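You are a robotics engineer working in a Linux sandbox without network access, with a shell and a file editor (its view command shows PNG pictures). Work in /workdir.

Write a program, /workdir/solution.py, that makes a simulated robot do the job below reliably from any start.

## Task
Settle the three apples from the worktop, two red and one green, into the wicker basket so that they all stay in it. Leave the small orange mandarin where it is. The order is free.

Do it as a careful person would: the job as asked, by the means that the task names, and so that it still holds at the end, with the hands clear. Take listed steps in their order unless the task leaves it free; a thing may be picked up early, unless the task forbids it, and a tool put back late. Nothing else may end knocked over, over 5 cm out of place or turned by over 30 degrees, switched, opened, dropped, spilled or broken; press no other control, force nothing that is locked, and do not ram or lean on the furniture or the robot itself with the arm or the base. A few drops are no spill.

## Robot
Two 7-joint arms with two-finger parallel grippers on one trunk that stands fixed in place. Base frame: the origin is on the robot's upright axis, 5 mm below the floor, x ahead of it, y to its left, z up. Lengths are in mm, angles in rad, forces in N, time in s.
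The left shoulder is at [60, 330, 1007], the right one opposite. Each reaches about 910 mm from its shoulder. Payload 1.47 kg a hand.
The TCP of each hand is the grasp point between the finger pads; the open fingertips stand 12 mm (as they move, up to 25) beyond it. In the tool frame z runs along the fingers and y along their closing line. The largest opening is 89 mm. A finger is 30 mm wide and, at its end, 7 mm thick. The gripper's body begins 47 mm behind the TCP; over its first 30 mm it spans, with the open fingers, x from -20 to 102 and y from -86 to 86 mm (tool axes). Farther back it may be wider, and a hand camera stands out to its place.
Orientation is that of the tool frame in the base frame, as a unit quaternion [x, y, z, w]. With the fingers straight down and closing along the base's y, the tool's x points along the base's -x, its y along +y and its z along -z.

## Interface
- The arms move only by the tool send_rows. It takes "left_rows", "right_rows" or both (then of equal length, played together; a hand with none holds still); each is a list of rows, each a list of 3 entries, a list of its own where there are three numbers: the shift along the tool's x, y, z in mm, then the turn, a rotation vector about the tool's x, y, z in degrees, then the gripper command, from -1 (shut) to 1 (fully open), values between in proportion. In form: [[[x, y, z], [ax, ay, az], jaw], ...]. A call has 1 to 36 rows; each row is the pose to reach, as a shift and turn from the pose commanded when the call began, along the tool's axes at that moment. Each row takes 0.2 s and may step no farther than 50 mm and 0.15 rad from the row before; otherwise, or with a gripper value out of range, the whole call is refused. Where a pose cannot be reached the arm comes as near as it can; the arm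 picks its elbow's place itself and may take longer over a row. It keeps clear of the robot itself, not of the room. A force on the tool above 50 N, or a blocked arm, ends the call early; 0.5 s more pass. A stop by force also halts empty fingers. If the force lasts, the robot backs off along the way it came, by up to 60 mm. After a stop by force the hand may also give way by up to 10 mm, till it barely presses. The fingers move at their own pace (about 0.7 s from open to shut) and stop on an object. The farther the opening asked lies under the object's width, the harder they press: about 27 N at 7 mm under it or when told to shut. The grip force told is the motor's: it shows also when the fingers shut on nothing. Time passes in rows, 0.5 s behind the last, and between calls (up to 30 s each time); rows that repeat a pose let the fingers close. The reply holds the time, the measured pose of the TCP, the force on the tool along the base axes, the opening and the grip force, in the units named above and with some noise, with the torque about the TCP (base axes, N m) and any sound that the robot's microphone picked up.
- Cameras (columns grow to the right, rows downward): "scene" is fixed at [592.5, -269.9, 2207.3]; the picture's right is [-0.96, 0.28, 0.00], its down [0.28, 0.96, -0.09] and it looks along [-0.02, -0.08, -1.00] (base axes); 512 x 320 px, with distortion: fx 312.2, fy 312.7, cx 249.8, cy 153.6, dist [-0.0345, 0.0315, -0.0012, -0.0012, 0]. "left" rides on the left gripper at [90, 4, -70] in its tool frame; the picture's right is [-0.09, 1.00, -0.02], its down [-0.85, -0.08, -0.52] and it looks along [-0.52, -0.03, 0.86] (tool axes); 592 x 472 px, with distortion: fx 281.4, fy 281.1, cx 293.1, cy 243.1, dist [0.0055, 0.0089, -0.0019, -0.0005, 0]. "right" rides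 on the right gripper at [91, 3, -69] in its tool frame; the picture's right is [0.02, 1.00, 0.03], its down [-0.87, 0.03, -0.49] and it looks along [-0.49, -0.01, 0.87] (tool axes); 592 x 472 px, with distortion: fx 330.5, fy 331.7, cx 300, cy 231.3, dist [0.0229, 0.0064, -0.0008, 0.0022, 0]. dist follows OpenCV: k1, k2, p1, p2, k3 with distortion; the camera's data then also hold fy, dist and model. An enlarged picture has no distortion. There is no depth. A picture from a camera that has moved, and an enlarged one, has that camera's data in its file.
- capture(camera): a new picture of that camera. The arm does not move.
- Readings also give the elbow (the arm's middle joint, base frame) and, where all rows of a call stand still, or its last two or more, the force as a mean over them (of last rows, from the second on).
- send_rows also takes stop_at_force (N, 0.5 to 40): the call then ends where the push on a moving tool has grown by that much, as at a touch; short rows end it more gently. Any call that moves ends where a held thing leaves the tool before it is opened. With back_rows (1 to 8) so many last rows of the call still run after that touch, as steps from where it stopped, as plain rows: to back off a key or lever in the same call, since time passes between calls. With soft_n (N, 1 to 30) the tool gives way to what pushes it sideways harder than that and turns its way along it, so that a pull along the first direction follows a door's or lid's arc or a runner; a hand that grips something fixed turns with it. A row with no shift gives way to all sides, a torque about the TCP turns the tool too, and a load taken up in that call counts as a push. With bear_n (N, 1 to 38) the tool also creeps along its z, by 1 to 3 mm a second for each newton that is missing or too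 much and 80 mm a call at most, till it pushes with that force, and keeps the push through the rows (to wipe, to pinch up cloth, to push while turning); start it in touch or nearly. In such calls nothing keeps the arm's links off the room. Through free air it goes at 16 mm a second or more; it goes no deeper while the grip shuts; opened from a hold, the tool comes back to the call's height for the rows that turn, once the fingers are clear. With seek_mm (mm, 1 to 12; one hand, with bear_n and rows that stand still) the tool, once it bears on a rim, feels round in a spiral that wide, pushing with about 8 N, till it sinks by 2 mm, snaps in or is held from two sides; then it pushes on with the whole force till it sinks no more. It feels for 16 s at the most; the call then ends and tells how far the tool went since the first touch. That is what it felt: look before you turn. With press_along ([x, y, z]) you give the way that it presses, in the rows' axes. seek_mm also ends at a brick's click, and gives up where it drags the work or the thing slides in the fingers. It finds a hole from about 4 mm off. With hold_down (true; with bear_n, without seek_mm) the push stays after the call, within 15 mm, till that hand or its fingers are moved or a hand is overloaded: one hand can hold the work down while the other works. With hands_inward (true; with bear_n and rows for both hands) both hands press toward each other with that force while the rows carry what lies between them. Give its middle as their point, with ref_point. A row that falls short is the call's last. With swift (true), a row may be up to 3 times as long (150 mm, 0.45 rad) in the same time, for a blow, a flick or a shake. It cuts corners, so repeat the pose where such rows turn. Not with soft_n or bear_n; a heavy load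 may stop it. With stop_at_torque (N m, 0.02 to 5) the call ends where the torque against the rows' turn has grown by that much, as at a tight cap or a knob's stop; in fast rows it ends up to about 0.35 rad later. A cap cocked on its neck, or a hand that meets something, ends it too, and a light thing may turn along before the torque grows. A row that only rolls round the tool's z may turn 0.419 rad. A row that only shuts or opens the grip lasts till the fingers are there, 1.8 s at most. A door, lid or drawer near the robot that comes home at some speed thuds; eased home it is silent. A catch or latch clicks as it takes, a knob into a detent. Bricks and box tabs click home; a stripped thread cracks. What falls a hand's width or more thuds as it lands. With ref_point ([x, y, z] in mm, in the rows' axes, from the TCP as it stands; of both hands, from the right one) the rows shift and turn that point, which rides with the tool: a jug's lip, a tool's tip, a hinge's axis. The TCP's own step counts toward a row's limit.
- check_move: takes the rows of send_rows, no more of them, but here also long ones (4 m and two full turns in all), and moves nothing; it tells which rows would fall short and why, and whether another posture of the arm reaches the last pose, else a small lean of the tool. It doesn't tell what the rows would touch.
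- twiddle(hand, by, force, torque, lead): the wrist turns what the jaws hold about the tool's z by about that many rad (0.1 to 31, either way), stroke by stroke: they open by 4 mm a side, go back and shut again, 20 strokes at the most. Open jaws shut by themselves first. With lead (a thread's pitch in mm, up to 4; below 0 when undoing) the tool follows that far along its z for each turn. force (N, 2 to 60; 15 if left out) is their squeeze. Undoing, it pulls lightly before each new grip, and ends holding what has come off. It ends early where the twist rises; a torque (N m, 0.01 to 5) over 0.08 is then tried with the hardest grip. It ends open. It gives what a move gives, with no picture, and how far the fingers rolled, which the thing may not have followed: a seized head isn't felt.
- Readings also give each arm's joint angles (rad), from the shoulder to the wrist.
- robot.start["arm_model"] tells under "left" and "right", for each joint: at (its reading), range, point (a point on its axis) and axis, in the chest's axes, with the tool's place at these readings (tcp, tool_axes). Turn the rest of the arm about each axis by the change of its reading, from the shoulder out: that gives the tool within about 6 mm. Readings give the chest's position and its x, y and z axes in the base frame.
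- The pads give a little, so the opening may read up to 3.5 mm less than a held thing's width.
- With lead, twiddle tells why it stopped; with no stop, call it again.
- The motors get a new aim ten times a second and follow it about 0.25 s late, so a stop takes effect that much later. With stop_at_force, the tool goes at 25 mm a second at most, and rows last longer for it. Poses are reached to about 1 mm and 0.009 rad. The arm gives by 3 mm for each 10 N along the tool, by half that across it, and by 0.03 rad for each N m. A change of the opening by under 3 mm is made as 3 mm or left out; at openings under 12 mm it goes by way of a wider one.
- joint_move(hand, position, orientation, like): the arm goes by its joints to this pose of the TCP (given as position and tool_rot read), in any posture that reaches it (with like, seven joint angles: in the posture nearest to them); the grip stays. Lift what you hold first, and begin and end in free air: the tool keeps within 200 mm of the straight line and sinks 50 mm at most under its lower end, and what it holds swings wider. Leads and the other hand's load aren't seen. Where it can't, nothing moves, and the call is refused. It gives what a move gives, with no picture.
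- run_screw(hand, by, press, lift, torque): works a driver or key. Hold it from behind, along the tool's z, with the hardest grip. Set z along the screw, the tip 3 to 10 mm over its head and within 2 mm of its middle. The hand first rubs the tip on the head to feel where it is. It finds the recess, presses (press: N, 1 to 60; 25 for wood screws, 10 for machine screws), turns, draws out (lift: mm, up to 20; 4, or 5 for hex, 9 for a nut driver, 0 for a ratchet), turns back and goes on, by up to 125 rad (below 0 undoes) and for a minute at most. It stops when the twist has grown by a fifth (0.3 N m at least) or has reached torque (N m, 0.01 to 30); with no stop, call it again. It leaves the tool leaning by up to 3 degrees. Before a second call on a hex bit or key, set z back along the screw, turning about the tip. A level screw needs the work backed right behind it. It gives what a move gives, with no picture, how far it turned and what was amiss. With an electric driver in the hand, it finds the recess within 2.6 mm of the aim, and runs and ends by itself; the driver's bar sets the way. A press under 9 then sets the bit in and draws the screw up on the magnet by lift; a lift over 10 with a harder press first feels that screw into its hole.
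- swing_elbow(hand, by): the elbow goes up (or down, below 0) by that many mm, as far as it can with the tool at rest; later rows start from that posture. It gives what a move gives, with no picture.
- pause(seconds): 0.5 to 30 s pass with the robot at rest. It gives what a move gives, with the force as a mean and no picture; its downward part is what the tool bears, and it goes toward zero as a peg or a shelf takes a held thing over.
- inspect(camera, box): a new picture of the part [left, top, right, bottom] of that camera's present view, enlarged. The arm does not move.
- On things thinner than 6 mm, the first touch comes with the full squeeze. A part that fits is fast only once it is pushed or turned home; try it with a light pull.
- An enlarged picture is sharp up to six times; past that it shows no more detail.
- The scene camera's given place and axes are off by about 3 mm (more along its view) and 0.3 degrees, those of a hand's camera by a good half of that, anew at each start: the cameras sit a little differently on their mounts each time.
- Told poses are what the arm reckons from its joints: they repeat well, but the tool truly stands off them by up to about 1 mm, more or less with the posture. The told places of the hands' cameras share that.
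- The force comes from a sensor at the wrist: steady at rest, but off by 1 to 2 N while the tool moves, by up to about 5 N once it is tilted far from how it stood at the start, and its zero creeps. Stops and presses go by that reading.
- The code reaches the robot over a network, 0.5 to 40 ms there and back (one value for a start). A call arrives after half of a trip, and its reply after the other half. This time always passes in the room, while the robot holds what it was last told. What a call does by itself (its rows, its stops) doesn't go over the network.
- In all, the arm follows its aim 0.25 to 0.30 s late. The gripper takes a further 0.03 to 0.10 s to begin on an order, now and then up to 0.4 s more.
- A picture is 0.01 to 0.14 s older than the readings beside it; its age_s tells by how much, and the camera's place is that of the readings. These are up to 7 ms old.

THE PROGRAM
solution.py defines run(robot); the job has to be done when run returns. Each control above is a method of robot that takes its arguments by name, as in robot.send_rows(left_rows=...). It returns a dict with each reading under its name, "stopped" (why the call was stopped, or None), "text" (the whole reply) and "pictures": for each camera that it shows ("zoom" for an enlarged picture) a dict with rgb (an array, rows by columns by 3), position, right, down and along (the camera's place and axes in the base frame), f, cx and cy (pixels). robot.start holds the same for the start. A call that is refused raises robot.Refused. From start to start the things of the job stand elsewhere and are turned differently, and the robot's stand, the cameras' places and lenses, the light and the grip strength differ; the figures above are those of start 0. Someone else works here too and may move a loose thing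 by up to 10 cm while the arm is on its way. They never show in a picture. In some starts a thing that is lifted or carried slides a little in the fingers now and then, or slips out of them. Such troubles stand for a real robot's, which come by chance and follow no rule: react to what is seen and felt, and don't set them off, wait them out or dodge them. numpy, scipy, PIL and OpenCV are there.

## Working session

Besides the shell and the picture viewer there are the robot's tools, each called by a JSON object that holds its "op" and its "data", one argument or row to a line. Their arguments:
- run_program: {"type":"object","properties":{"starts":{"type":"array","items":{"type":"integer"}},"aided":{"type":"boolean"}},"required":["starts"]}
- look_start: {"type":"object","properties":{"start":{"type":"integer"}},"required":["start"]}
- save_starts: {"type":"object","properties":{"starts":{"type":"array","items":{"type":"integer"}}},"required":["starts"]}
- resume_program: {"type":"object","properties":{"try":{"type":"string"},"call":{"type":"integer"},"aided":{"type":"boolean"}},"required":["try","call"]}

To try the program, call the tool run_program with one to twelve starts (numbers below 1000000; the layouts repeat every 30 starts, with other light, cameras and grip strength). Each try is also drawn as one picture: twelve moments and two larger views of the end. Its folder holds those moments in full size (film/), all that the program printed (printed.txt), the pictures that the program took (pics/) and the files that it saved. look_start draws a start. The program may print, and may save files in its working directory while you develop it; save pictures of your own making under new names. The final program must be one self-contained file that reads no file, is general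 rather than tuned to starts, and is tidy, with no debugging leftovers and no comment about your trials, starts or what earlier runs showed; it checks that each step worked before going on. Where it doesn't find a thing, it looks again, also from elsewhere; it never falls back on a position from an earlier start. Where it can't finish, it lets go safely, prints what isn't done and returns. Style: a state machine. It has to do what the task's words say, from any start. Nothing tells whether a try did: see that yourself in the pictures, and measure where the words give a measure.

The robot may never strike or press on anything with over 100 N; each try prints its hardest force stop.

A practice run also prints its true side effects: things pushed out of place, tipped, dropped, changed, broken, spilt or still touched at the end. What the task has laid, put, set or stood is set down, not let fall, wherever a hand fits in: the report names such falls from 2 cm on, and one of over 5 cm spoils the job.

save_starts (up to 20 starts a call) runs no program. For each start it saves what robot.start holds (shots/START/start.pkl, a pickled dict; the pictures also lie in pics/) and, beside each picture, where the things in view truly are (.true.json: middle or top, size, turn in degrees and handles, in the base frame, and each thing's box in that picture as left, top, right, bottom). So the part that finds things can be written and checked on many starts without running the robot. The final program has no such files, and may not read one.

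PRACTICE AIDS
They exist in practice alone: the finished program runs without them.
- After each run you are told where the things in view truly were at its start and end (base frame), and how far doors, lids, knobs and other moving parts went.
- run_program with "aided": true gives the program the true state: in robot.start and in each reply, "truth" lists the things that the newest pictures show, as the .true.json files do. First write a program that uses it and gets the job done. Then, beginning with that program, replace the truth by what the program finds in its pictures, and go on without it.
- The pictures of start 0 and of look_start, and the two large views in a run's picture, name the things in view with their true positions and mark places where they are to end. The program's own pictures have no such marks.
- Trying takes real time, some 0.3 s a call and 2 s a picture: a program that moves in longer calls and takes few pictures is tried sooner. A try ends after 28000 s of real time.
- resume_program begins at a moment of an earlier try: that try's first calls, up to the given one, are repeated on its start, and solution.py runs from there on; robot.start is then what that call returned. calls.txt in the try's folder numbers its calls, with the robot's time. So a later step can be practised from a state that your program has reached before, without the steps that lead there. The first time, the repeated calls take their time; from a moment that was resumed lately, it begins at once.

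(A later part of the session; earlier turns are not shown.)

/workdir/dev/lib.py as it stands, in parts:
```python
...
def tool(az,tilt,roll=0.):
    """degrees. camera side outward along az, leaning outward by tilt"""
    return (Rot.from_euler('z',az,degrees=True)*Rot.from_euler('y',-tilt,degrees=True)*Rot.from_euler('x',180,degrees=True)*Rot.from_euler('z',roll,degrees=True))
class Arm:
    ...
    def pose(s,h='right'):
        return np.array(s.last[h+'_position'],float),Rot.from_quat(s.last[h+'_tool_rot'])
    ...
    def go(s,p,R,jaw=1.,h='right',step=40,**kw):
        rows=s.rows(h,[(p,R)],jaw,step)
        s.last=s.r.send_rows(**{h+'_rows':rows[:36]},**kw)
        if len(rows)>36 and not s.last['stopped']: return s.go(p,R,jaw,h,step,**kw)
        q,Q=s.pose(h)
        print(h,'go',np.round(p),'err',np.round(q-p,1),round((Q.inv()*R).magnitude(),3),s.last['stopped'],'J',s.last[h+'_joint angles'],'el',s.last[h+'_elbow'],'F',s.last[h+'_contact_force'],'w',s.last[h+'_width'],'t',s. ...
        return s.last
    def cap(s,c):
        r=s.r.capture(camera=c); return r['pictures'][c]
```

```bash
cd /workdir/runs/003_start0; cut -c1-420 printed.txt | grep -v -e '^left_' -e '^chest' -e '^right_[cfwg]' | head -70; ls . pics film; head -20 calls.txt
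```

```text
[{'name': 'apple', 'centre': [636.0, -217.0, 954.0], 'size': [72.0, 72.0, 63.0], 'yaw': -175.0, 'tilt': 0, 'foot_top_z': [923.0, 986.0]}, {'name': 'wicker basket', 'centre': [669.0, -653.0, 1015.0], 'size': [337.0, 226.0, 200.0], 'yaw': 98.0, 'tilt': 0, 'foot_top_z': [915.0, 1115.0]}, {'name': 'apple', 'centre': [601.0, 3.0, 955.0], 'size': [72.0, 72.0, 64.0], 'yaw': -110.0, 'tilt': 0, 'foot_top_z': [923.0, 986.0]}, 
left go [ 260  300 1290] err [-0.1  0.2  0. ] 0.002 None J [0.792, -0.62, -0.255, 1.545, -0.176, 2.194, -2.662] el [-21.0, 431.3, 1275.0] F [0.4, -0.3, -0.2] w 88.8 t 2.2 []
t: 2.2
right_position: [222.8, -230.5, 1329.9]
right_tool_rot: [-0.002, 1.0, -0.001, -0.001]
right_joint angles: [1.031, -0.501, -0.19, 1.318, -0.126, 2.316, -2.367]
right_elbow: [19.1, -416.9, 1289.1]
left joints allow a turn about the tool's z of: [1.571, -6.283]
t: 5.2
right_position: [379.9, -330.0, 1220.1]
right_tool_rot: [0.985, -0.001, 0.173, 0.0]
right_joint angles: [-0.674, -0.77, 0.323, 1.997, 0.354, 1.553, -0.347]
right_elbow: [-60.9, -212.0, 1251.9]
right go [ 430 -200 1180] err [-0.3  0.2  0.4] 0.004 None J [-0.298, -0.939, 0.337, 2.468, 0.867, 0.904, -0.826] el [-133.1, -251.9, 1220.1] F [-0.4, 0.1, 0.4] w 88.8 t 6.9 []
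right go [ 430 -200 1250] err [ 0.2 -0.2 -0.6] 0.003 None J [-0.028, -1.026, 0.265, 2.635, 1.911, 0.424, -1.693] el [-163.8, -310.0, 1202.1] F [-0.1, -0.3, -0.2] w 88.8 t 8.7 []
right go [ 450 -330 1250] err [0.7 0.3 0.5] 0.002 None J [-0.372, -1.016, 0.414, 2.578, 2.117, 0.161, -1.77] el [-140.8, -228.9, 1202.0] F [-0.2, 0.2, 0.2] w 88.8 t 10.2 []
right go [ 450 -330 1330] err [-0.2 -0.3 -0.5] 0.004 None J [-0.716, -1.134, 0.496, 2.541, 2.574, 0.494, -2.028] el [-108.9, -150.1, 1172.0] F [-0.4, -0.4, 0.1] w 88.8 t 11.5 []
right go [ 400 -560 1330] err [ 0.  -0.7 -0.4] 0.007 None J [-1.332, -1.052, 0.553, 2.449, 2.817, 0.387, -2.271] el [32.1, -98.0, 1190.9] F [0.2, -0.3, -0.1] w 88.8 t 13.2 []
right go [ 420 -560 1250] err [ 0.9  0.8 -0.5] 0.005 None J [-0.401, -0.525, 0.12, 2.039, 2.435, -0.569, -2.314] el [-31.0, -284.8, 1287.2] F [0.5, 0.3, 0.0] w 88.8 t 15.0 []
right go [ 500 -560 1250] err [-0.3  0.2  0.6] 0.006 None J [1.424, -0.562, -1.101, 1.412, 2.121, -1.216, -2.539] el [87.2, -471.0, 1268.1] F [-0.5, 0.6, -0.1] w 88.8 t 17.6 []
right hand would fall short: row 2 (row 2: the arm is stretched; short by 19.0 mm and 0.017 rad; another posture of the arm reaches the last pose)
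right go [ 563. -597. 1280.] err [-15.2   8.8  -7.6] 0.023 None J [2.368, -0.674, -1.635, 0.463, 1.874, -1.548, -2.882] el [230.1, -422.0, 1233.9] F [-0.2, 0.2, -0.3] w 88.8 t 18.8 []
right hand would fall short: row 1, 2, 3 (row 1: the arm is stretched; short by 30.0 mm and 0.07 rad; another posture of the arm reaches the last pose)
right go [ 616. -625. 1220.] err [-67.7  35.5  51.6] 0.192 None J [2.365, -0.675, -1.635, 0.469, 1.874, -1.545, -2.878] el [229.0, -423.2, 1233.0] F [0.1, 0.0, -0.1] w 88.8 t 19.6 []
right hand would fall short: row 1, 2, 3 (row 1: joint 6 at its end (1 is at the shoulder); short by 24.0 mm and 0.052 rad; another posture of the arm reaches the last pose)
right go [ 616. -525. 1220.] err [-61.9 -56.4  44.3] 0.175 None J [2.396, -0.698, -1.587, 0.473, 1.798, -1.569, -2.848] el [235.0, -419.8, 1231.1] F [-0.3, -0.2, 0.0] w 88.8 t 20.4 []
right hand would fall short: row 1, 2, 3, 4 (row 1: the arm is stretched; short by 31.0 mm and 0.035 rad; another posture of the arm reaches the last pose)
right go [ 616. -685. 1220.] err [-61.4 103.1  43.5] 0.175 None J [2.374, -0.696, -1.587, 0.504, 1.813, -1.56, -2.834] el [231.9, -423.0, 1231.1] F [-0.5, 0.2, 0.0] w 88.8 t 21.4 []
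right hand would fall short: row 1, 2, 3, 4, 5 (row 1: joint 6 at its end (1 is at the shoulder); short by 23.0 mm and 0.035 rad; another posture of the arm reaches the last pose)
right go [ 651. -644. 1130.] err [-91.2  58.3 123.1] 0.247 None J [2.447, -0.726, -1.607, 0.408, 1.773, -1.574, -2.882] el [244.0, -414.9, 1224.9] F [0.0, -0.1, 0.1] w 88.8 t 22.2 []
right go [ 380 -330 1220] err [-0.9 -0.1 -0.2] 0.005 None J [1.466, -0.614, -0.634, 1.691, 2.405, -1.552, -2.426] el [77.0, -467.0, 1271.0] F [-0.4, -0.1, 0.1] w 88.8 t 24.8 []
2.55 times; it has an f, cx and cy of its own {'position': array([ 592.5, -269.9, 2207.3]), 'right': array([-0.9605,  0.2783,  0.    ]), 'down': array([ 0.2772,  0.9568, -0.0873]), 'along': array([-0.0243, -0.0839, -0.9962]), 'f': 796.4, 'cx': 370.7, 'cy': 329.0, 'age_s': 0.089} (320, 512, 3)
right go [ 380 -220 1150] err [ 0.1 -0.6  0.6] 0.004 None J [2.672, -0.136, -2.217, 1.408, 3.037, -1.649, -2.7] el [142.1, -325.0, 1293.1] F [-0.5, 0.2, 0.8] w 88.8 t 26.8 []
t: 30.5
right_position: [380.3, -220.6, 1150.4]
right_tool_rot: [1.0, 0.0, 0.0, -0.002]
right_joint angles: [2.669, -0.136, -2.213, 1.408, 3.035, -1.649, -2.7]
right_elbow: [142.1, -325.0, 1293.1]
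left go [ 380  200 1180] err [-0.1 -0.6 -0.5] 0.004 None J [0.632, -0.712, -0.433, 2.189, 0.36, 1.318, -1.187] el [-52.0, 439.9, 1259.8] F [0.8, -0.6, 1.5] w 88.8 t 33.5 []
left go [ 400   20 1190] err [ 0.5  0.8 -0.8] 0.006 None J [1.587, -0.773, -1.112, 2.475, 1.655, 0.948, -2.405] el [110.0, 517.0, 1233.1] F [2.1, -0.7, 0.6] w 88.8 t 36.0 []
right go [ 380 -220 1150] err [0.5 0.  0. ] 0.002 None J [2.67, -0.145, -2.201, 1.403, 3.023, -1.653, -1.901] el [144.0, -325.2, 1292.0] F [-0.2, -0.2, 0.0] w 88.8 t 37.9 []
right go [ 380 -220 1150] err [-0.1  0.  -0.1] 0.002 None J [2.66, -0.14, -2.196, 1.408, 3.028, -1.651, -1.119] el [142.9, -324.7, 1293.0] F [-0.4, -0.1, 0.0] w 88.8 t 39.9 []
right go [ 380 -220 1150] err [ 0.  -0.3  0.7] 0.399 None J [2.615, -0.15, -2.129, 1.407, 3.011, -1.655, -3.06] el [144.0, -326.9, 1293.1] F [-0.1, -0.4, 0.4] w 88.8 t 43.8 []
right go [ 380 -220 1150] err [-0.5 -0.3  2. ] 1.168 None J [2.538, -0.161, -2.037, 1.408, 3.0, -1.653, -3.063] el [144.0, -331.1, 1292.0] F [0.3, 0.1, -0.2] w 88.8 t 44.6 []
right go [ 380 -220 1151] err [-0.7 -0.5  0.6] 1.135 None J [2.442, -0.183, -1.902, 1.417, 2.965, -1.651, -3.061] el [146.2, -337.0, 1292.0] F [0.0, -0.2, 0.0] w 72.1 t 45.9 []
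.:
calls.txt
film
film.png
pics
printed.txt
solution.py

film:
00_0s.png
01_5s.png
02_5s.png
03_10s.png
04_18s.png
05_22s.png
06_25s.png
07_31s.png
08_36s.png
09_36s.png
10_44s.png
11_47s.png

pics:
000_left.json
000_left.png
000_right.json
000_right.png
000_scene.json
000_scene.png
004_scene.json
004_scene.png
005_right.json
005_right.png
007_right.json
007_right.png
009_right.json
009_right.png
012_right.json
012_right.png
014_right.json
014_right.png
016_right.json
016_right.png
018_right.json
018_right.png
021_right.json
021_right.png
024_right.json
024_right.png
027_right.json
027_right.png
030_right.json
030_right.png
033_right.json
033_right.png
036_right.json
036_right.png
037_scene.json
037_scene.png
039_scene.json
039_scene.png
040_zoom.json
040_zoom.png
047_left.json
047_left.png
048_scene.json
048_scene.png
050_left.json
050_left.png
052_left.json
052_left.png
055_left.json
055_left.png
057_left.json
057_left.png
060_left.json
060_left.png
061_right.json
061_right.png
1 2.2 s send_rows
2 5.2 s joint_move
3 5.2 s capture
4 5.2 s capture
5 6.9 s send_rows
6 6.9 s capture
7 8.7 s send_rows
8 8.7 s capture
9 10.2 s send_rows
10 10.2 s capture
11 11.5 s send_rows
12 11.5 s capture
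13 13.2 s send_rows
14 13.3 s capture
15 15.0 s send_rows
16 15.0 s capture
17 17.6 s send_rows
18 17.6 s capture
19 17.6 s check_move
20 18.8 s send_rows
```

View /workdir/runs/003_start0/film.png

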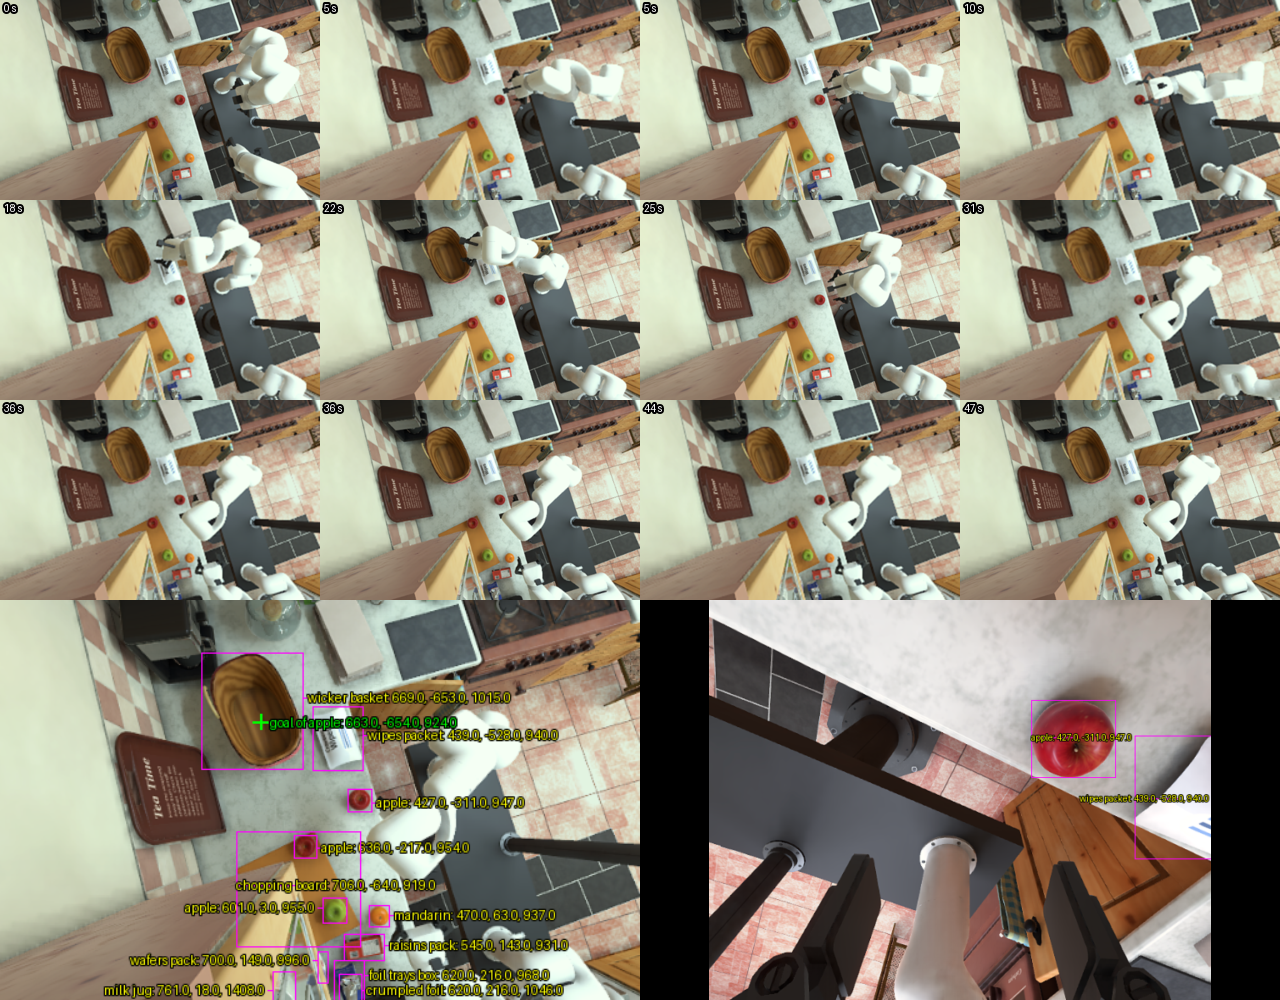

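```bash
cd /workdir; cat > dev/mont.py <<'E'
import sys
from PIL import Image, ImageDraw
out,cols,sc=sys.argv[1],int(sys.argv[2]),float(sys.argv[3]); fs=sys.argv[4:]
ims=[Image.open(f).convert('RGB') for f in fs]
ims=[i.resize((int(i.width*sc),int(i.height*sc)),Image.LANCZOS) for i in ims]
w=max(i.width for i in ims);h=max(i.height for i in ims)
W=Image.new('RGB',(w*cols,h*((len(ims)+cols-1)//cols)))
for k,(i,f) in enumerate(zip(ims,fs)):
    d=ImageDraw.Draw(i); s=f.replace('runs/','').replace('/pics','').replace('.png',''); d.rectangle([0,0,6*len(s),11],fill=0); d.text((0,0),s,fill=(255,255,0))
    W.paste(i,(w*(k%cols),h*(k//cols)))
W.save('/workdir/pics/'+out+'.png')
E
P=runs/003_start0/pics; python3 dev/mont.py a 3 1 $P/00[579]_right.png $P/01*_right.png $P/02[14]_right.png;  python3 dev/mont.py b 3 1 $P/04[7]_left.png $P/05[025]_left.png $P/060_left.png $P/040_zoom.png
```

```text
(no output)
```

View /workdir/pics/a.png

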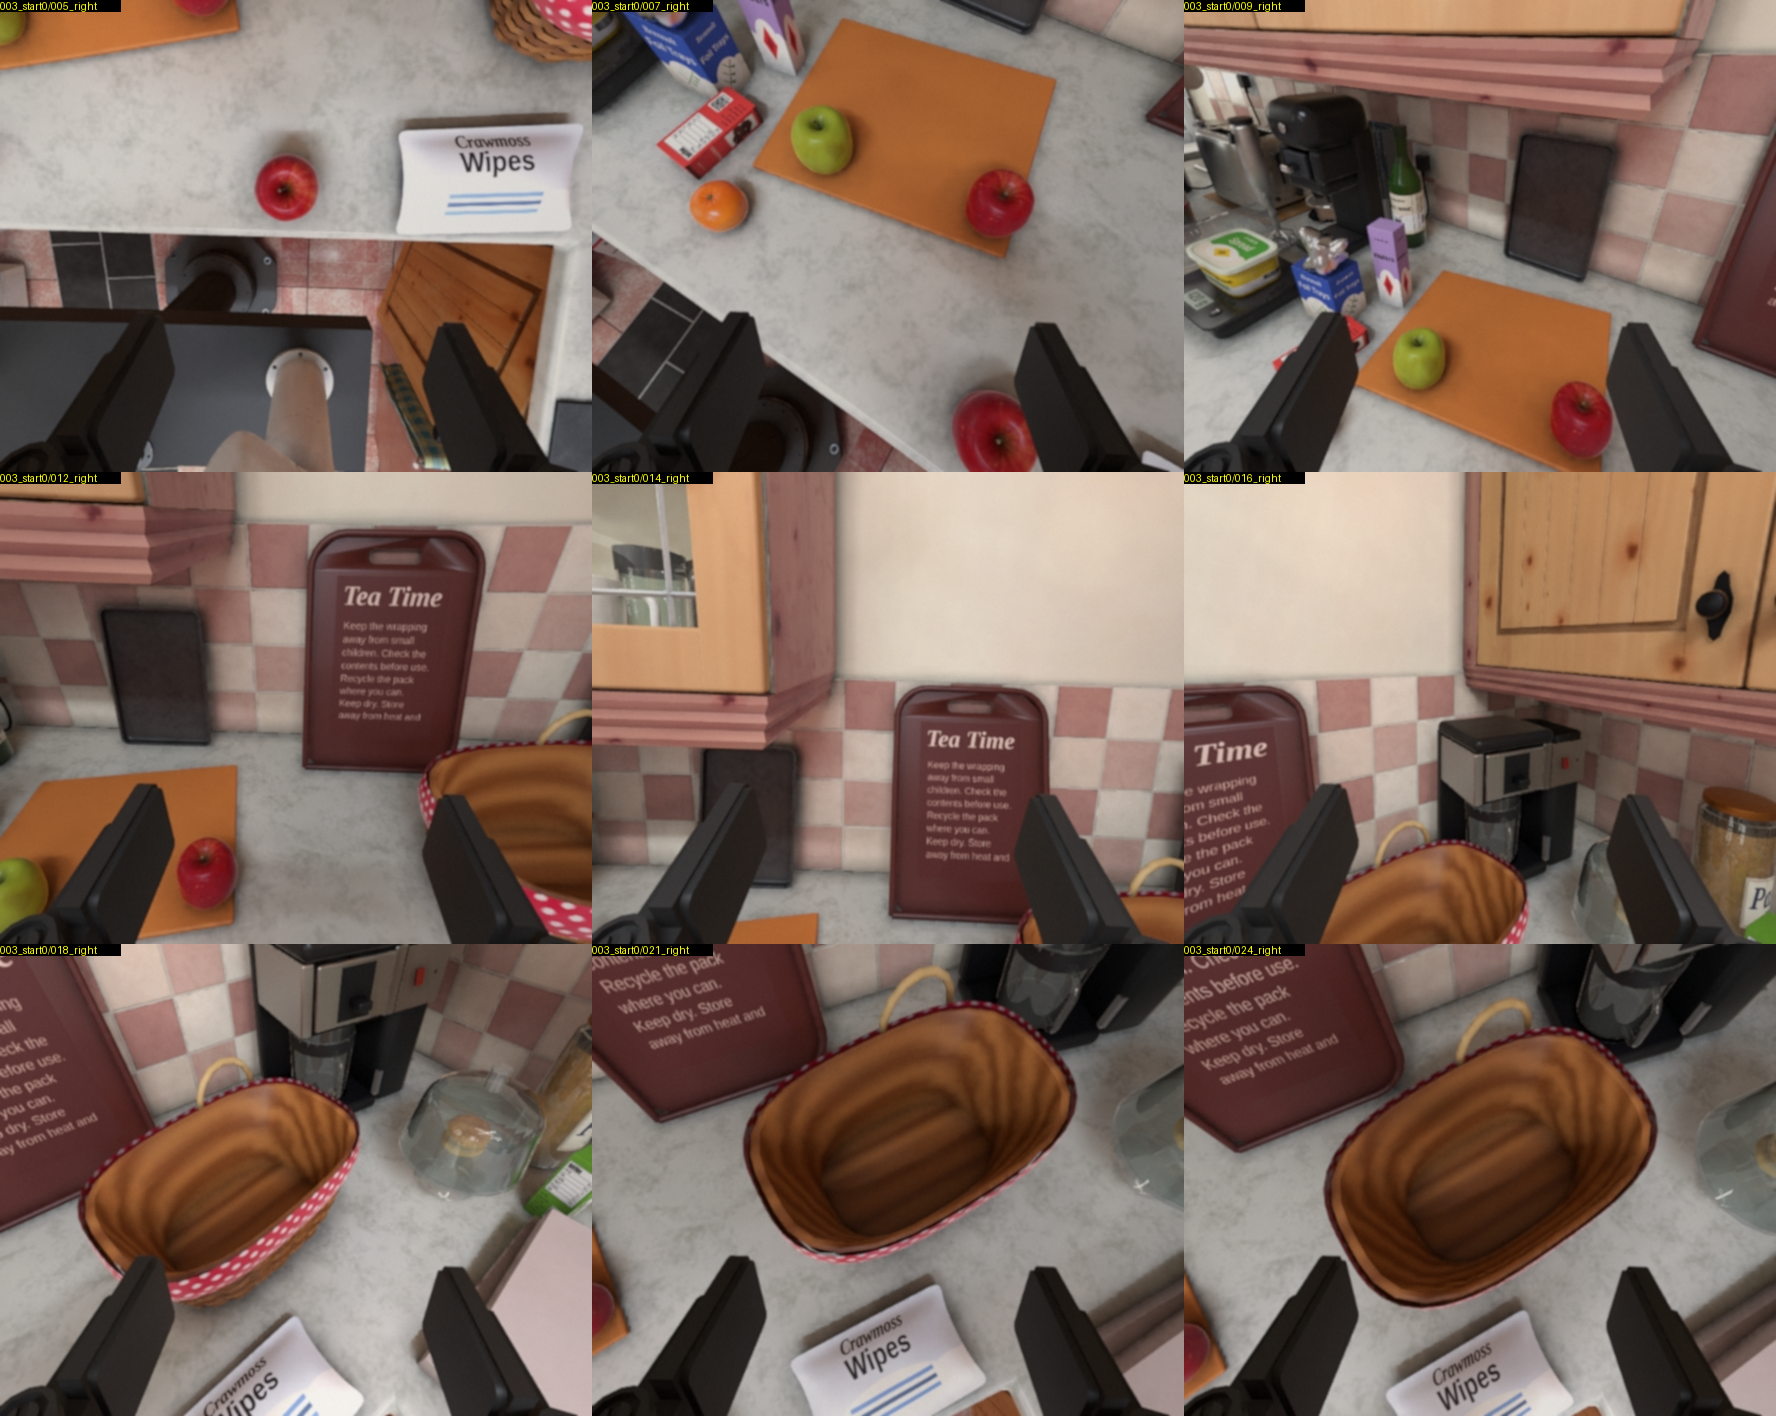

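View /workdir/pics/b.png

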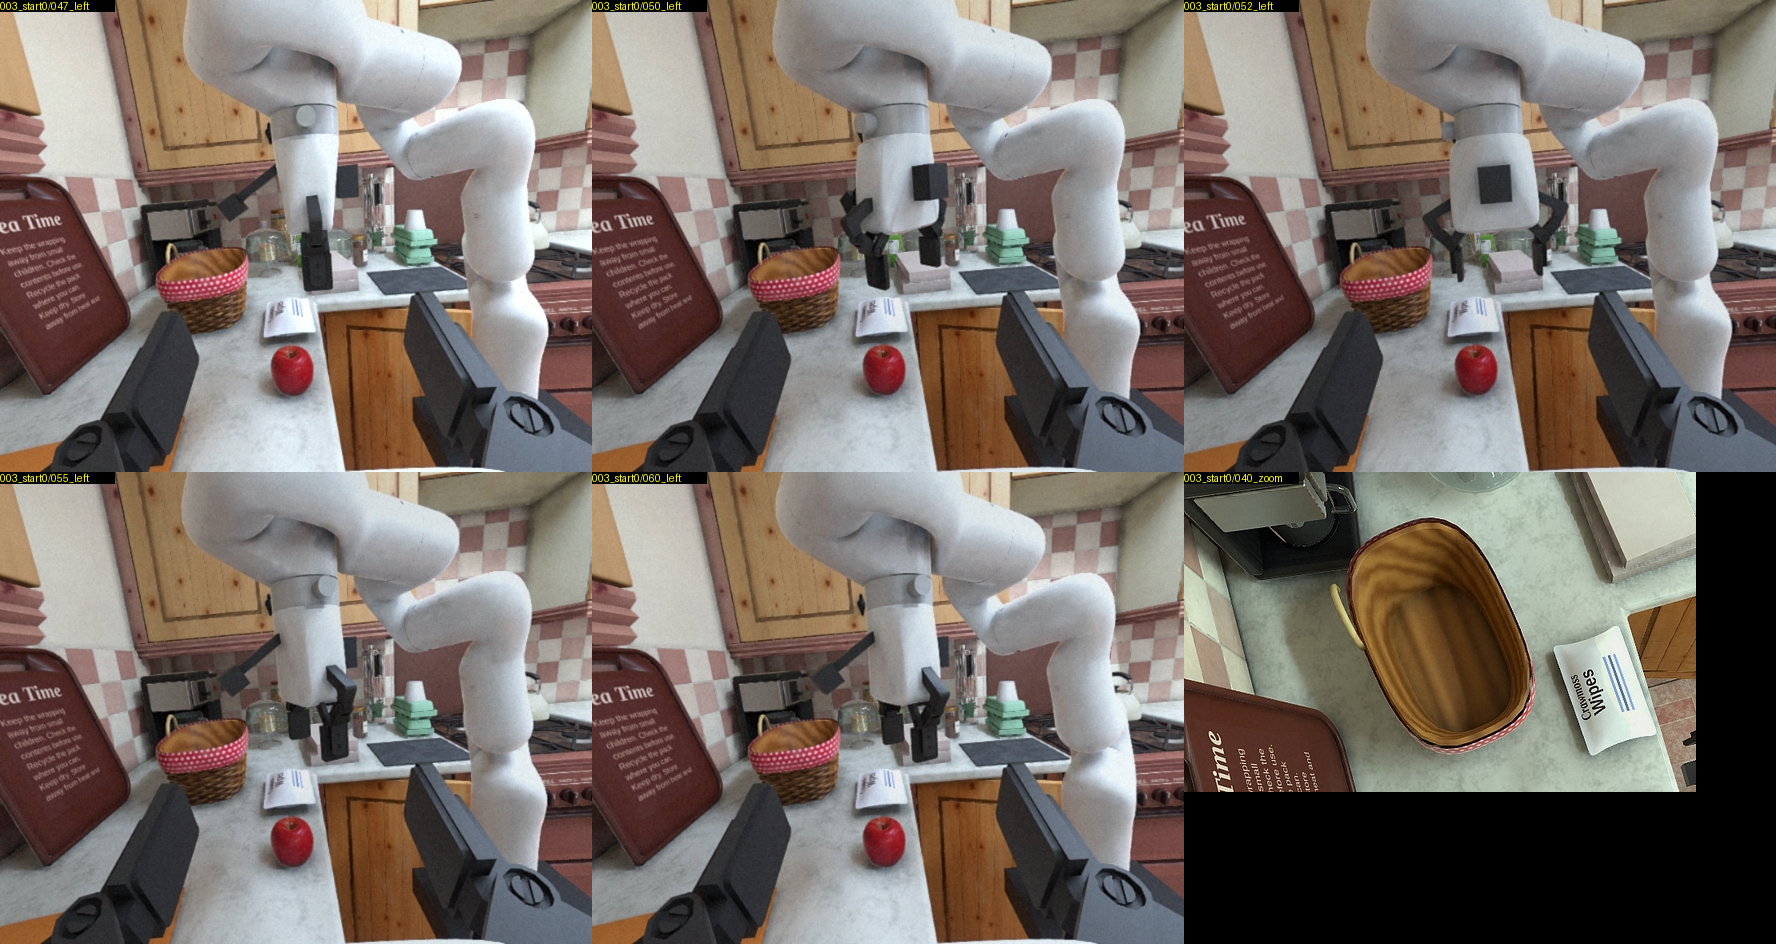

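```bash
cd /workdir; cat > dev/geo.py <<'E'
import numpy as np, cv2, json
from PIL import Image
def load(f):
    f=f.replace('.png','')
    c=json.load(open(f+'.json')); c={k:(np.array(v,float) if isinstance(v,list) else v) for k,v in c.items()}
    c['rgb']=np.array(Image.open(f+'.png').convert('RGB')); return c
def K(c): return np.array([[c['f'],0,c['cx']],[0,c.get('fy',c['f']),c['cy']],[0,0,1.]])
def D(c): return np.array(c.get('dist',np.zeros(5)),float)
def A(c): return np.array([c['right'],c['down'],c['along']])
def ray(c,uv):
    n=cv2.undistortPoints(np.array(uv,float).reshape(-1,1,2),K(c),D(c)).reshape(-1,2)
    d=np.c_[n,np.ones(len(n))]@A(c); return d/np.linalg.norm(d,axis=1)[:,None]
def proj(c,P):
    q=(np.array(P,float).reshape(-1,3)-c['position'])@A(c).T
    return cv2.projectPoints(q,np.zeros(3),np.zeros(3),K(c),D(c))[0].reshape(-1,2)
def plane(c,uv,z,ax=2):
    d=ray(c,uv); return c['position']+d*((z-c['position'][ax])/d[:,ax])[:,None]
def tri(*obs):
    M=np.zeros((3,3));b=np.zeros(3)
    for c,uv in obs:
        d=ray(c,uv)[0];P=np.eye(3)-np.outer(d,d);M+=P;b+=P@c['position']
    p=np.linalg.solve(M,b)
    return p.round(1),[round(float(np.linalg.norm(proj(c,p)[0]-uv)),1) for c,uv in obs]
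E
cat > dev/t.py <<'E'
from geo import *
P='/workdir/runs/003_start0/pics/'
c={k:load(P+f'{k:03d}_right') for k in (5,7,9,12,14,16,18,21,24)}
print('pelmet bottom corner',tri((c[9],(1648-1184,109)),(c[12],(152,583-472)),(c[14],(766-592,748-472))))
print('door bottom corner',tri((c[9],(1678-1184,35)),(c[12],(137,503-472)),(c[14],(765-592,692-472))))
print('tray bottom left',plane(c[12],(305,770-472),915),'bottom right',plane(c[21],(826-592,1050-944),915))
print('handle top',tri((c[18],(228,1060-944)),(c[21],(928-592,969-944)),(c[24],(1505-1184,1002-944)),(c[16],(1410-1184,823-472))))
l=load(P+'047_left')
for n,uv in dict(camL=(219,208),camB=(231,221),camT=(233,194),camR=(245,206),strut=(276,167),boxBR=(358,196),boxTR=(358,164),flL=(271,110),flR=(338,108),bodyBL=(288,230),bodyBR=(333,230),wristL=(184,35),link_b=(447,85)).items():
    p=plane(l,uv,-220,1)[0]; print(n,(p-[380,-220,1150]).round())
l=load(P+'052_left')
for n,uv in dict(kn=(1422,214),kn2=(1567,208),tip=(1460,281),tip2=(1541,273),f1=(1449,248),f2=(1447,243),f3=(1425,223),kt=(1450,200),body=(1452,225),body2=(1538,222),bb=(1495,232),bt=(1455,140),bt2=(1522,134)).items():
    p=plane(l,(uv[0]-1184,uv[1]),-220,1)[0]; print(n,(p-[380,-220,1150]).round())
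for n,uv in dict(box=(1478,167),box2=(1511,201)).items():
    p=plane(l,(uv[0]-1184,uv[1]),-220+52,1)[0]; print(n,(p-[380,-220,1150]).round())
E
cd dev; python3 t.py; cd ..; python3 -c "
from PIL import Image
P='runs/003_start0/pics/'
W=Image.new('RGB',(1600,900))
W.paste(Image.open(P+'047_left.png').crop((200,80,400,305)).resize((800,900),Image.LANCZOS),(0,0))
W.paste(Image.open(P+'052_left.png').crop((210,80,410,305)).resize((800,900),Image.LANCZOS),(800,0))
W.save('pics/a.png')"
```

```text
pelmet bottom corner (array([ 659.1, -204.9, 1293.5]), [6.0, 2.9, 2.8])
door bottom corner (array([ 652.1, -209.8, 1345.5]), [2.7, 2.0, 1.9])
tray bottom left [[ 874.02329584 -333.33909354  915.        ]] bottom right [[ 910.58364758 -610.50200732  915.        ]]
handle top (array([ 799.8, -729.3, 1100.6]), [0.8, 1.5, 1.1, 0.3])
camL [111.   0.  82.]
camB [99.  0. 65.]
camT [92.  0. 97.]
camR [80.  0. 82.]
strut [ 38.   0. 123.]
boxBR [-55.   0.  82.]
boxTR [-56.   0. 118.]
flL [ 38.   0. 184.]
flR [-36.   0. 180.]
bodyBL [31.  0. 48.]
bodyBR [-23.   0.  44.]
wristL [122.   0. 265.]
link_b [-155.    0.  192.]
kn [89.  0. 73.]
kn2 [-84.   0.  65.]
tip [ 52.   0. -15.]
tip2 [-50.   0. -13.]
f1 [61.  0. 28.]
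f2 [63.  0. 35.]
f3 [86.  0. 62.]
kt [53.  0. 86.]
body [54.  0. 56.]
body2 [-49.   0.  51.]
bb [ 3.  0. 43.]
bt [ 41.   0. 153.]
bt2 [-36.   0. 153.]
box [ 17.  52. 118.]
box2 [-13.  52.  82.]
```

View /workdir/pics/a.png

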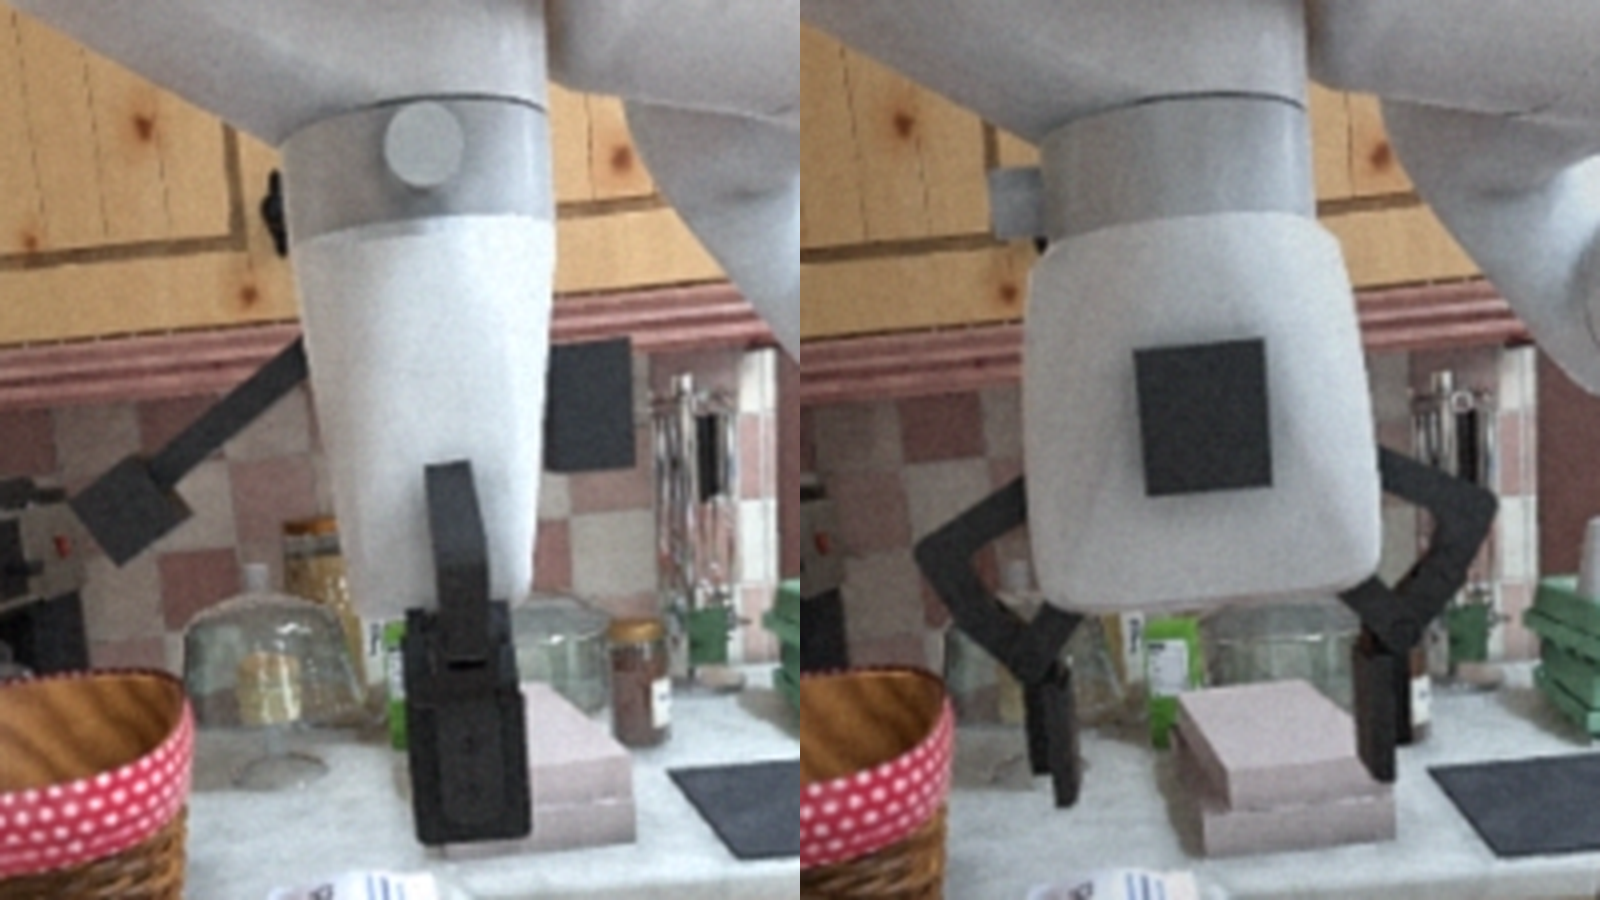

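```bash
cd /workdir; cat > dev/ex2.py <<'E'
def run(robot):
    a=Arm(robot)
    def basket(r):
        return [t for t in r['truth'] if t['name']=='wicker basket'][0]
    b=basket(robot.start); bc=np.array(b['centre']); z0=b['foot_top_z'][0]
    p,R=a.pose('left')
    a.go([260,300,1290],R,h='left')
    r=robot.joint_move(hand='right',position=[380,-330,1220],orientation=tool(0,20).as_quat().tolist(),like=[0,-0.69,0,2.0,0,1.48,0])
    print(r['right_joint angles']); a.last=r
    for dx,dy,z,az,tl in [(-230,200,1180,-40,45),(-60,200,1200,-70,50),(-60,100,1250,-30,40),(-70,0,1270,0,35),(-200,0,1220,0,55),(-120,-80,1230,25,45),(-40,20,1200,-10,25),(-40,20,1140,0,25)]:
        a.go([bc[0]+dx,bc[1]+dy,z],tool(az,tl)); robot.pause(seconds=0.5); a.cap('right')
    a.go([bc[0],bc[1],1120],tool(0,15),jaw=-1)
    out=[]
    for u,v in [(0,0),(40,0),(70,0),(85,0),(100,0),(-40,0),(-70,0),(-85,0),(-100,0),(0,25),(0,45),(0,60),(0,-25),(0,-45),(0,-60),(70,35),(-70,35),(70,-35),(-70,-35)]:
        b=basket(robot.capture(camera='right')); bc=np.array(b['centre']); yw=np.radians(b['yaw'])
        U=np.array([np.cos(yw),np.sin(yw),0]);V=np.array([-U[1],U[0],0])
        p=bc+U*u+V*v
        dirn=-U*np.sign(u) if u else U*np.sign(-U[1])
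        az=np.degrees(np.arctan2(dirn[1],dirn[0]))
        R=Rot.from_euler('y',-4,degrees=True)*tool(az,0)
        q,Q=a.pose()
        if (Q.inv()*R).magnitude()>2: a.go([q[0],q[1],z0+230],tool(0,10),jaw=-1); a.go([p[0],p[1],z0+200],R,jaw=-1)
        a.go([p[0],p[1],z0+120],R,jaw=-1)
        r=a.go([p[0],p[1],z0+15],R,jaw=-1,step=3,stop_at_force=2.5)
        q,Q=a.pose(); tip=q+Q.apply([0,0,25])-bc
        print('PROBE',u,v,'tip u,v,h',round(tip@U,1),round(tip@V,1),round(tip[2]+bc[2]-z0,1),r['right_contact_force'],b['centre'],b['yaw'],b['size'])
        a.go([p[0],p[1],z0+120],R,jaw=-1)
E
cat dev/lib.py dev/ex2.py > solution.py
```

```text
(no output)
```

{"op": "run_program", "data": {
  "starts": [1],
  "aided": true
}}

```text
start 1: the program ran to its end; ended at 229 s after 116 calls; force stops 0; side effects: none; picture: runs/004_start1/film.png
truly, at the start (base frame, mm): apple middle [628.0, -28.0, 960.0], turned 77.0 degrees; wicker basket middle [605.0, -682.0, 1017.0], turned -109.0 degrees; apple middle [648.0, -237.0, 960.0], turned -128.0 degrees; apple middle [475.0, -213.0, 952.0], turned -18.0 degrees; kitchen scale tare button middle [548.0, 319.0, 966.0], slid to -0.0 (shut 0.0, open 2.0); spread tub middle [626.0, 374.0, 996.0], turned -95.0 degrees; kitchen scale middle [612.0, 375.0, 942.0], turned -95.0 degrees; crumpled foil middle [666.0, 199.0, 1051.0], turned -91.0 degrees; raisins pack middle [585.0, 133.0, 946.0], turned 82.0 degrees; foil trays box middle [666.0, 199.0, 972.0], turned -91.0 degrees
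truly, at the end (base frame, mm): apple middle [628.0, -28.0, 960.0], turned 77.0 degrees; wicker basket middle [618.0, -687.0, 1017.0], turned -110.0 degrees; apple middle [648.0, -237.0, 960.0], turned -128.0 degrees; apple middle [475.0, -213.0, 952.0], turned -18.0 degrees; wipes packet middle [420.0, -530.0, 945.0], turned 88.0 degrees; filter basket middle [738.0, -965.0, 1147.0], slid to 0.0 (shut 0.0, open 125.0); cake dome middle [470.0, -978.0, 1055.0], turned -95.0 degrees; scone middle [470.0, -978.0, 1018.0], turned -95.0 degrees; coffee jug middle [758.0, -966.0, 1016.0], turned 155.0 degrees; cake stand middle [470.0, -978.0, 957.0], turned -95.0 degrees; wrapped bacon parcel middle [259.0, -834.0, 951.0]; kitchen scale tare button middle [548.0, 319.0, 966.0], slid to -0.0 (shut 0.0, open 2.0); filter coffee maker middle [773.0, -1027.0, 1079.0], turned -103.0 degrees
truly, parts that move: kitchen scale tare button slides from 0 (shut) to 2 (open) mm: -0 at the start, -0 to -0 on the way, -0 at the end; filter basket slides from 0 (shut) to 125 (open) mm: 0 at the start, 0 to 0 on the way, 0 at the end
193.0]
right go [ 671. -633. 1040.] err [-1.7  0.4 -1.1] 0.006 None J [-0.464, 0.976, -0.047, 0.37, 0.073, 1.733, 1.449] el [302.2, -453.8, 1127.9] F [-0.2, 0.4, 0.1] w 0.0 t 207.9 []
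right go [ 669. -633. 1150.] err [  -0.5    0.2 -107.7] 1.862 None J [-0.468, 0.949, -0.037, 0.407, 0.068, 1.717, 1.388] el [298.9, -453.0, 1135.0] F [0.0, 0.0, 0.4] w 0.0 t 208.7 []
right go [ 562. -741. 1120.] err [ 53.2  57.8 -41.6] 1.604 None J [-0.609, 0.909, 0.126, 0.367, -0.061, 1.81, -0.168] el [279.8, -475.0, 1146.1] F [0.2, 0.2, 0.7] w 0.0 t 211.7 []
right go [ 562. -741. 1040.] err [0.  0.1 1. ] 0.003 None J [-0.853, 0.644, 0.278, 0.96, -0.124, 1.499, -1.855] el [212.8, -484.1, 1211.1] F [-0.2, 0.6, 0.7] w 0.0 t 214.9 []
right go [ 562. -741.  935.] err [-0.2  0.2 95.1] 0.003 stopped in row 6 (right hand): the force on the tool changed by as much as was asked; the commanded pose now lies on the row's line, as far along as the tool got J [-0.859, 0.634, 0.276, 1.007, -0.12, 1.463, -1.852] el [211.1, -482.9, 1212.9] F [0.0, 0.1, 0.3] w 0.0 t 216.7 []
PROBE 70 -35 tip u,v,h 69.3 -33.6 85.2 [0.0, 0.1, 0.3] [619.0, -687.0, 1017.0] -110.0 [326.0, 219.0, 193.0]
right go [ 562. -741. 1040.] err [ 1.1 -0.2  1.2] 0.003 None J [-0.85, 0.649, 0.274, 0.951, -0.122, 1.501, -1.854] el [213.9, -484.0, 1209.8] F [-0.1, 0.2, 0.2] w 0.0 t 218.2 []
right go [ 563. -741. 1150.] err [ -0.5  -0.3 -33.6] 0.363 None J [-0.77, 0.805, 0.155, 0.452, -0.012, 1.784, -1.033] el [243.2, -496.0, 1172.8] F [1.3, -0.4, 0.0] w 0.0 t 220.6 []
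right go [ 609. -609. 1120.] err [-0.5  0.1  0.2] 0.001 None J [-0.401, 0.565, -0.161, 0.836, 0.124, 1.686, 1.403] el [242.0, -415.9, 1226.1] F [-0.2, 0.3, 0.3] w 0.0 t 224.9 []
right go [ 609. -609. 1040.] err [-0.3  0.3 -0.3] 0.001 None J [-0.363, 0.456, -0.169, 1.244, 0.112, 1.388, 1.389] el [221.0, -401.0, 1246.9] F [0.1, 0.0, 0.0] w 0.0 t 226.2 []
right go [ 609. -609.  935.] err [-0.2  0.3 94.6] 0.002 stopped in row 6 (right hand): the force on the tool changed by as much as was asked; the commanded pose now lies on the row's line, as far along as the tool got J [-0.361, 0.456, -0.169, 1.274, 0.112, 1.361, 1.388] el [221.0, -399.9, 1247.0] F [0.1, 0.1, 0.6] w 0.0 t 227.9 []
PROBE -70 -35 tip u,v,h -70.8 -33.6 84.7 [0.1, 0.1, 0.6] [618.0, -687.0, 1017.0] -110.0 [326.0, 219.0, 193.0]
right go [ 609. -609. 1040.] err [ 0.3  0.1 -0.7] 0.002 None J [-0.363, 0.461, -0.171, 1.239, 0.112, 1.389, 1.389] el [222.0, -401.1, 1246.2] F [0.2, -0.1, 0.1] w 0.0 t 228.7 []
```

```bash
cd /workdir; P=runs/004_start1; grep PROBE $P/printed.txt; head -10 $P/printed.txt;  python3 dev/mont.py a 3 1 $(ls $P/pics/*_right.png | sed -n 2,10p)
```

```text
PROBE 0 0 tip u,v,h -0.9 1.1 5.8 [-0.3, 0.1, 0.9] [605.0, -682.0, 1017.0] -109.0 [326.0, 219.0, 193.0]
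PROBE 40 0 tip u,v,h 39.1 2.2 6.0 [-0.2, 0.1, 0.9] [605.0, -682.0, 1017.0] -109.0 [326.0, 219.0, 193.0]
PROBE 70 0 tip u,v,h 69.0 1.8 5.8 [-0.2, 0.2, 0.5] [605.0, -682.0, 1017.0] -109.0 [326.0, 219.0, 193.0]
PROBE 85 0 tip u,v,h 84.3 1.8 5.8 [-0.3, 0.4, 0.8] [605.0, -682.0, 1017.0] -109.0 [326.0, 219.0, 193.0]
PROBE 100 0 tip u,v,h 96.5 1.3 37.9 [0.0, 0.3, 0.3] [605.0, -683.0, 1017.0] -109.0 [326.0, 219.0, 193.0]
PROBE -40 0 tip u,v,h -40.5 2.4 5.8 [-0.1, 0.3, 0.5] [605.0, -683.0, 1017.0] -109.0 [326.0, 219.0, 193.0]
PROBE -70 0 tip u,v,h -71.0 2.7 5.8 [-0.2, 0.6, 1.2] [605.0, -683.0, 1017.0] -109.0 [326.0, 219.0, 193.0]
PROBE -85 0 tip u,v,h -85.1 1.2 5.8 [0.1, 0.5, 0.4] [605.0, -684.0, 1017.0] -109.0 [326.0, 219.0, 193.0]
PROBE -100 0 tip u,v,h -101.3 2.0 35.1 [-0.3, 0.3, 0.4] [605.0, -684.0, 1017.0] -109.0 [326.0, 219.0, 193.0]
PROBE 0 25 tip u,v,h -2.1 27.2 5.9 [-0.2, 0.4, 0.8] [605.0, -684.0, 1017.0] -109.0 [326.0, 219.0, 193.0]
PROBE 0 45 tip u,v,h -0.9 44.2 5.8 [-0.1, 0.2, 0.4] [605.0, -684.0, 1017.0] -109.0 [326.0, 219.0, 193.0]
PROBE 0 60 tip u,v,h -1.3 56.2 14.2 [-0.3, 0.3, 0.1] [605.0, -684.0, 1017.0] -109.0 [326.0, 219.0, 193.0]
PROBE 0 -25 tip u,v,h -0.8 -23.9 5.7 [0.2, 0.1, 0.8] [614.0, -687.0, 1017.0] -110.0 [326.0, 219.0, 193.0]
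PROBE 0 -45 tip u,v,h -0.2 -42.8 85.0 [-0.1, 0.2, 0.5] [614.0, -687.0, 1017.0] -110.0 [326.0, 219.0, 193.0]
PROBE 0 -60 tip u,v,h -0.6 -57.8 87.4 [0.0, 0.3, 0.6] [614.0, -687.0, 1017.0] -110.0 [326.0, 219.0, 193.0]
PROBE 70 35 tip u,v,h 65.4 31.0 6.1 [0.0, 0.2, 0.4] [614.0, -687.0, 1017.0] -110.0 [326.0, 219.0, 193.0]
PROBE -70 35 tip u,v,h -70.3 38.5 6.0 [-0.4, 0.3, 0.7] [614.0, -687.0, 1017.0] -110.0 [326.0, 219.0, 193.0]
PROBE 70 -35 tip u,v,h 69.3 -33.6 85.2 [0.0, 0.1, 0.3] [619.0, -687.0, 1017.0] -110.0 [326.0, 219.0, 193.0]
PROBE -70 -35 tip u,v,h -70.8 -33.6 84.7 [0.1, 0.1, 0.6] [618.0, -687.0, 1017.0] -110.0 [326.0, 219.0, 193.0]
left go [ 260  300 1290] err [-0.2 -0.2  0.2] 0.003 None J [-0.778, -0.672, 0.337, 1.536, 0.264, 2.231, 2.794] el [-29.9, 217.1, 1267.0] F [0.4, 0.1, -0.1] w 88.7 t 1.2 []
[-0.014, -0.693, 0.007, 2.012, 0.009, 1.478, -0.01]
right go [ 375. -482. 1180.] err [-0.1 -0.2  0. ] 0.006 None J [-0.405, -0.974, 0.058, 2.506, -0.253, 0.871, 0.438] el [-134.1, -243.1, 1214.8] F [-0.3, 0.5, -0.4] w 88.7 t 6.6 []
right go [ 545. -482. 1200.] err [-0.3  0.1 -0.6] 0.002 None J [-0.939, -0.291, 0.796, 1.874, -0.62, 1.105, 1.281] el [61.2, -267.8, 1298.1] F [-1.0, -0.1, -0.1] w 88.7 t 9.3 []
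right go [ 545. -582. 1250.] err [0.  0.9 0.9] 0.005 None J [-0.672, -0.22, 0.175, 1.761, 0.023, 0.895, 0.026] el [54.8, -315.1, 1304.1] F [-0.4, 0.5, -0.5] w 88.7 t 12.1 []
right go [ 535. -682. 1270.] err [-1.  -0.9  0.2] 0.009 None J [-0.745, 0.162, -0.063, 1.175, 0.436, 1.368, -0.798] el [131.0, -399.8, 1287.8] F [0.0, 0.0, -0.4] w 88.7 t 14.9 []
right go [ 405. -682. 1220.] err [ 0.8  1.6 -0.5] 0.005 None J [-0.817, -0.328, -0.236, 1.986, 0.85, 1.08, -1.321] el [18.9, -305.0, 1301.0] F [-0.1, 0.8, -0.2] w 88.7 t 17.3 []
right go [ 485. -762. 1230.] err [-0.5 -0.1  0.2] 0.01 None J [-0.929, 0.496, -0.318, 0.848, 0.948, 1.773, -1.424] el [157.0, -486.1, 1241.0] F [-0.2, -0.4, 0.4] w 88.7 t 19.7 []
right go [ 565. -662. 1200.] err [ 0.  -0.6  0.3] 0.006 None J [-0.361, 0.201, -0.354, 1.281, 0.297, 1.297, -0.548] el [153.0, -385.1, 1284.0] F [0.3, 0.2, 0.3] w 88.7 t 23.3 []
right go [ 565. -662. 1140.] err [0.6 0.8 1.1] 0.003 None J [-0.384, 0.182, -0.332, 1.463, 0.365, 1.187, -0.784] el [147.9, -384.0, 1286.0] F [0.4, 0.0, -0.1] w 88.7 t 26.1 []
```

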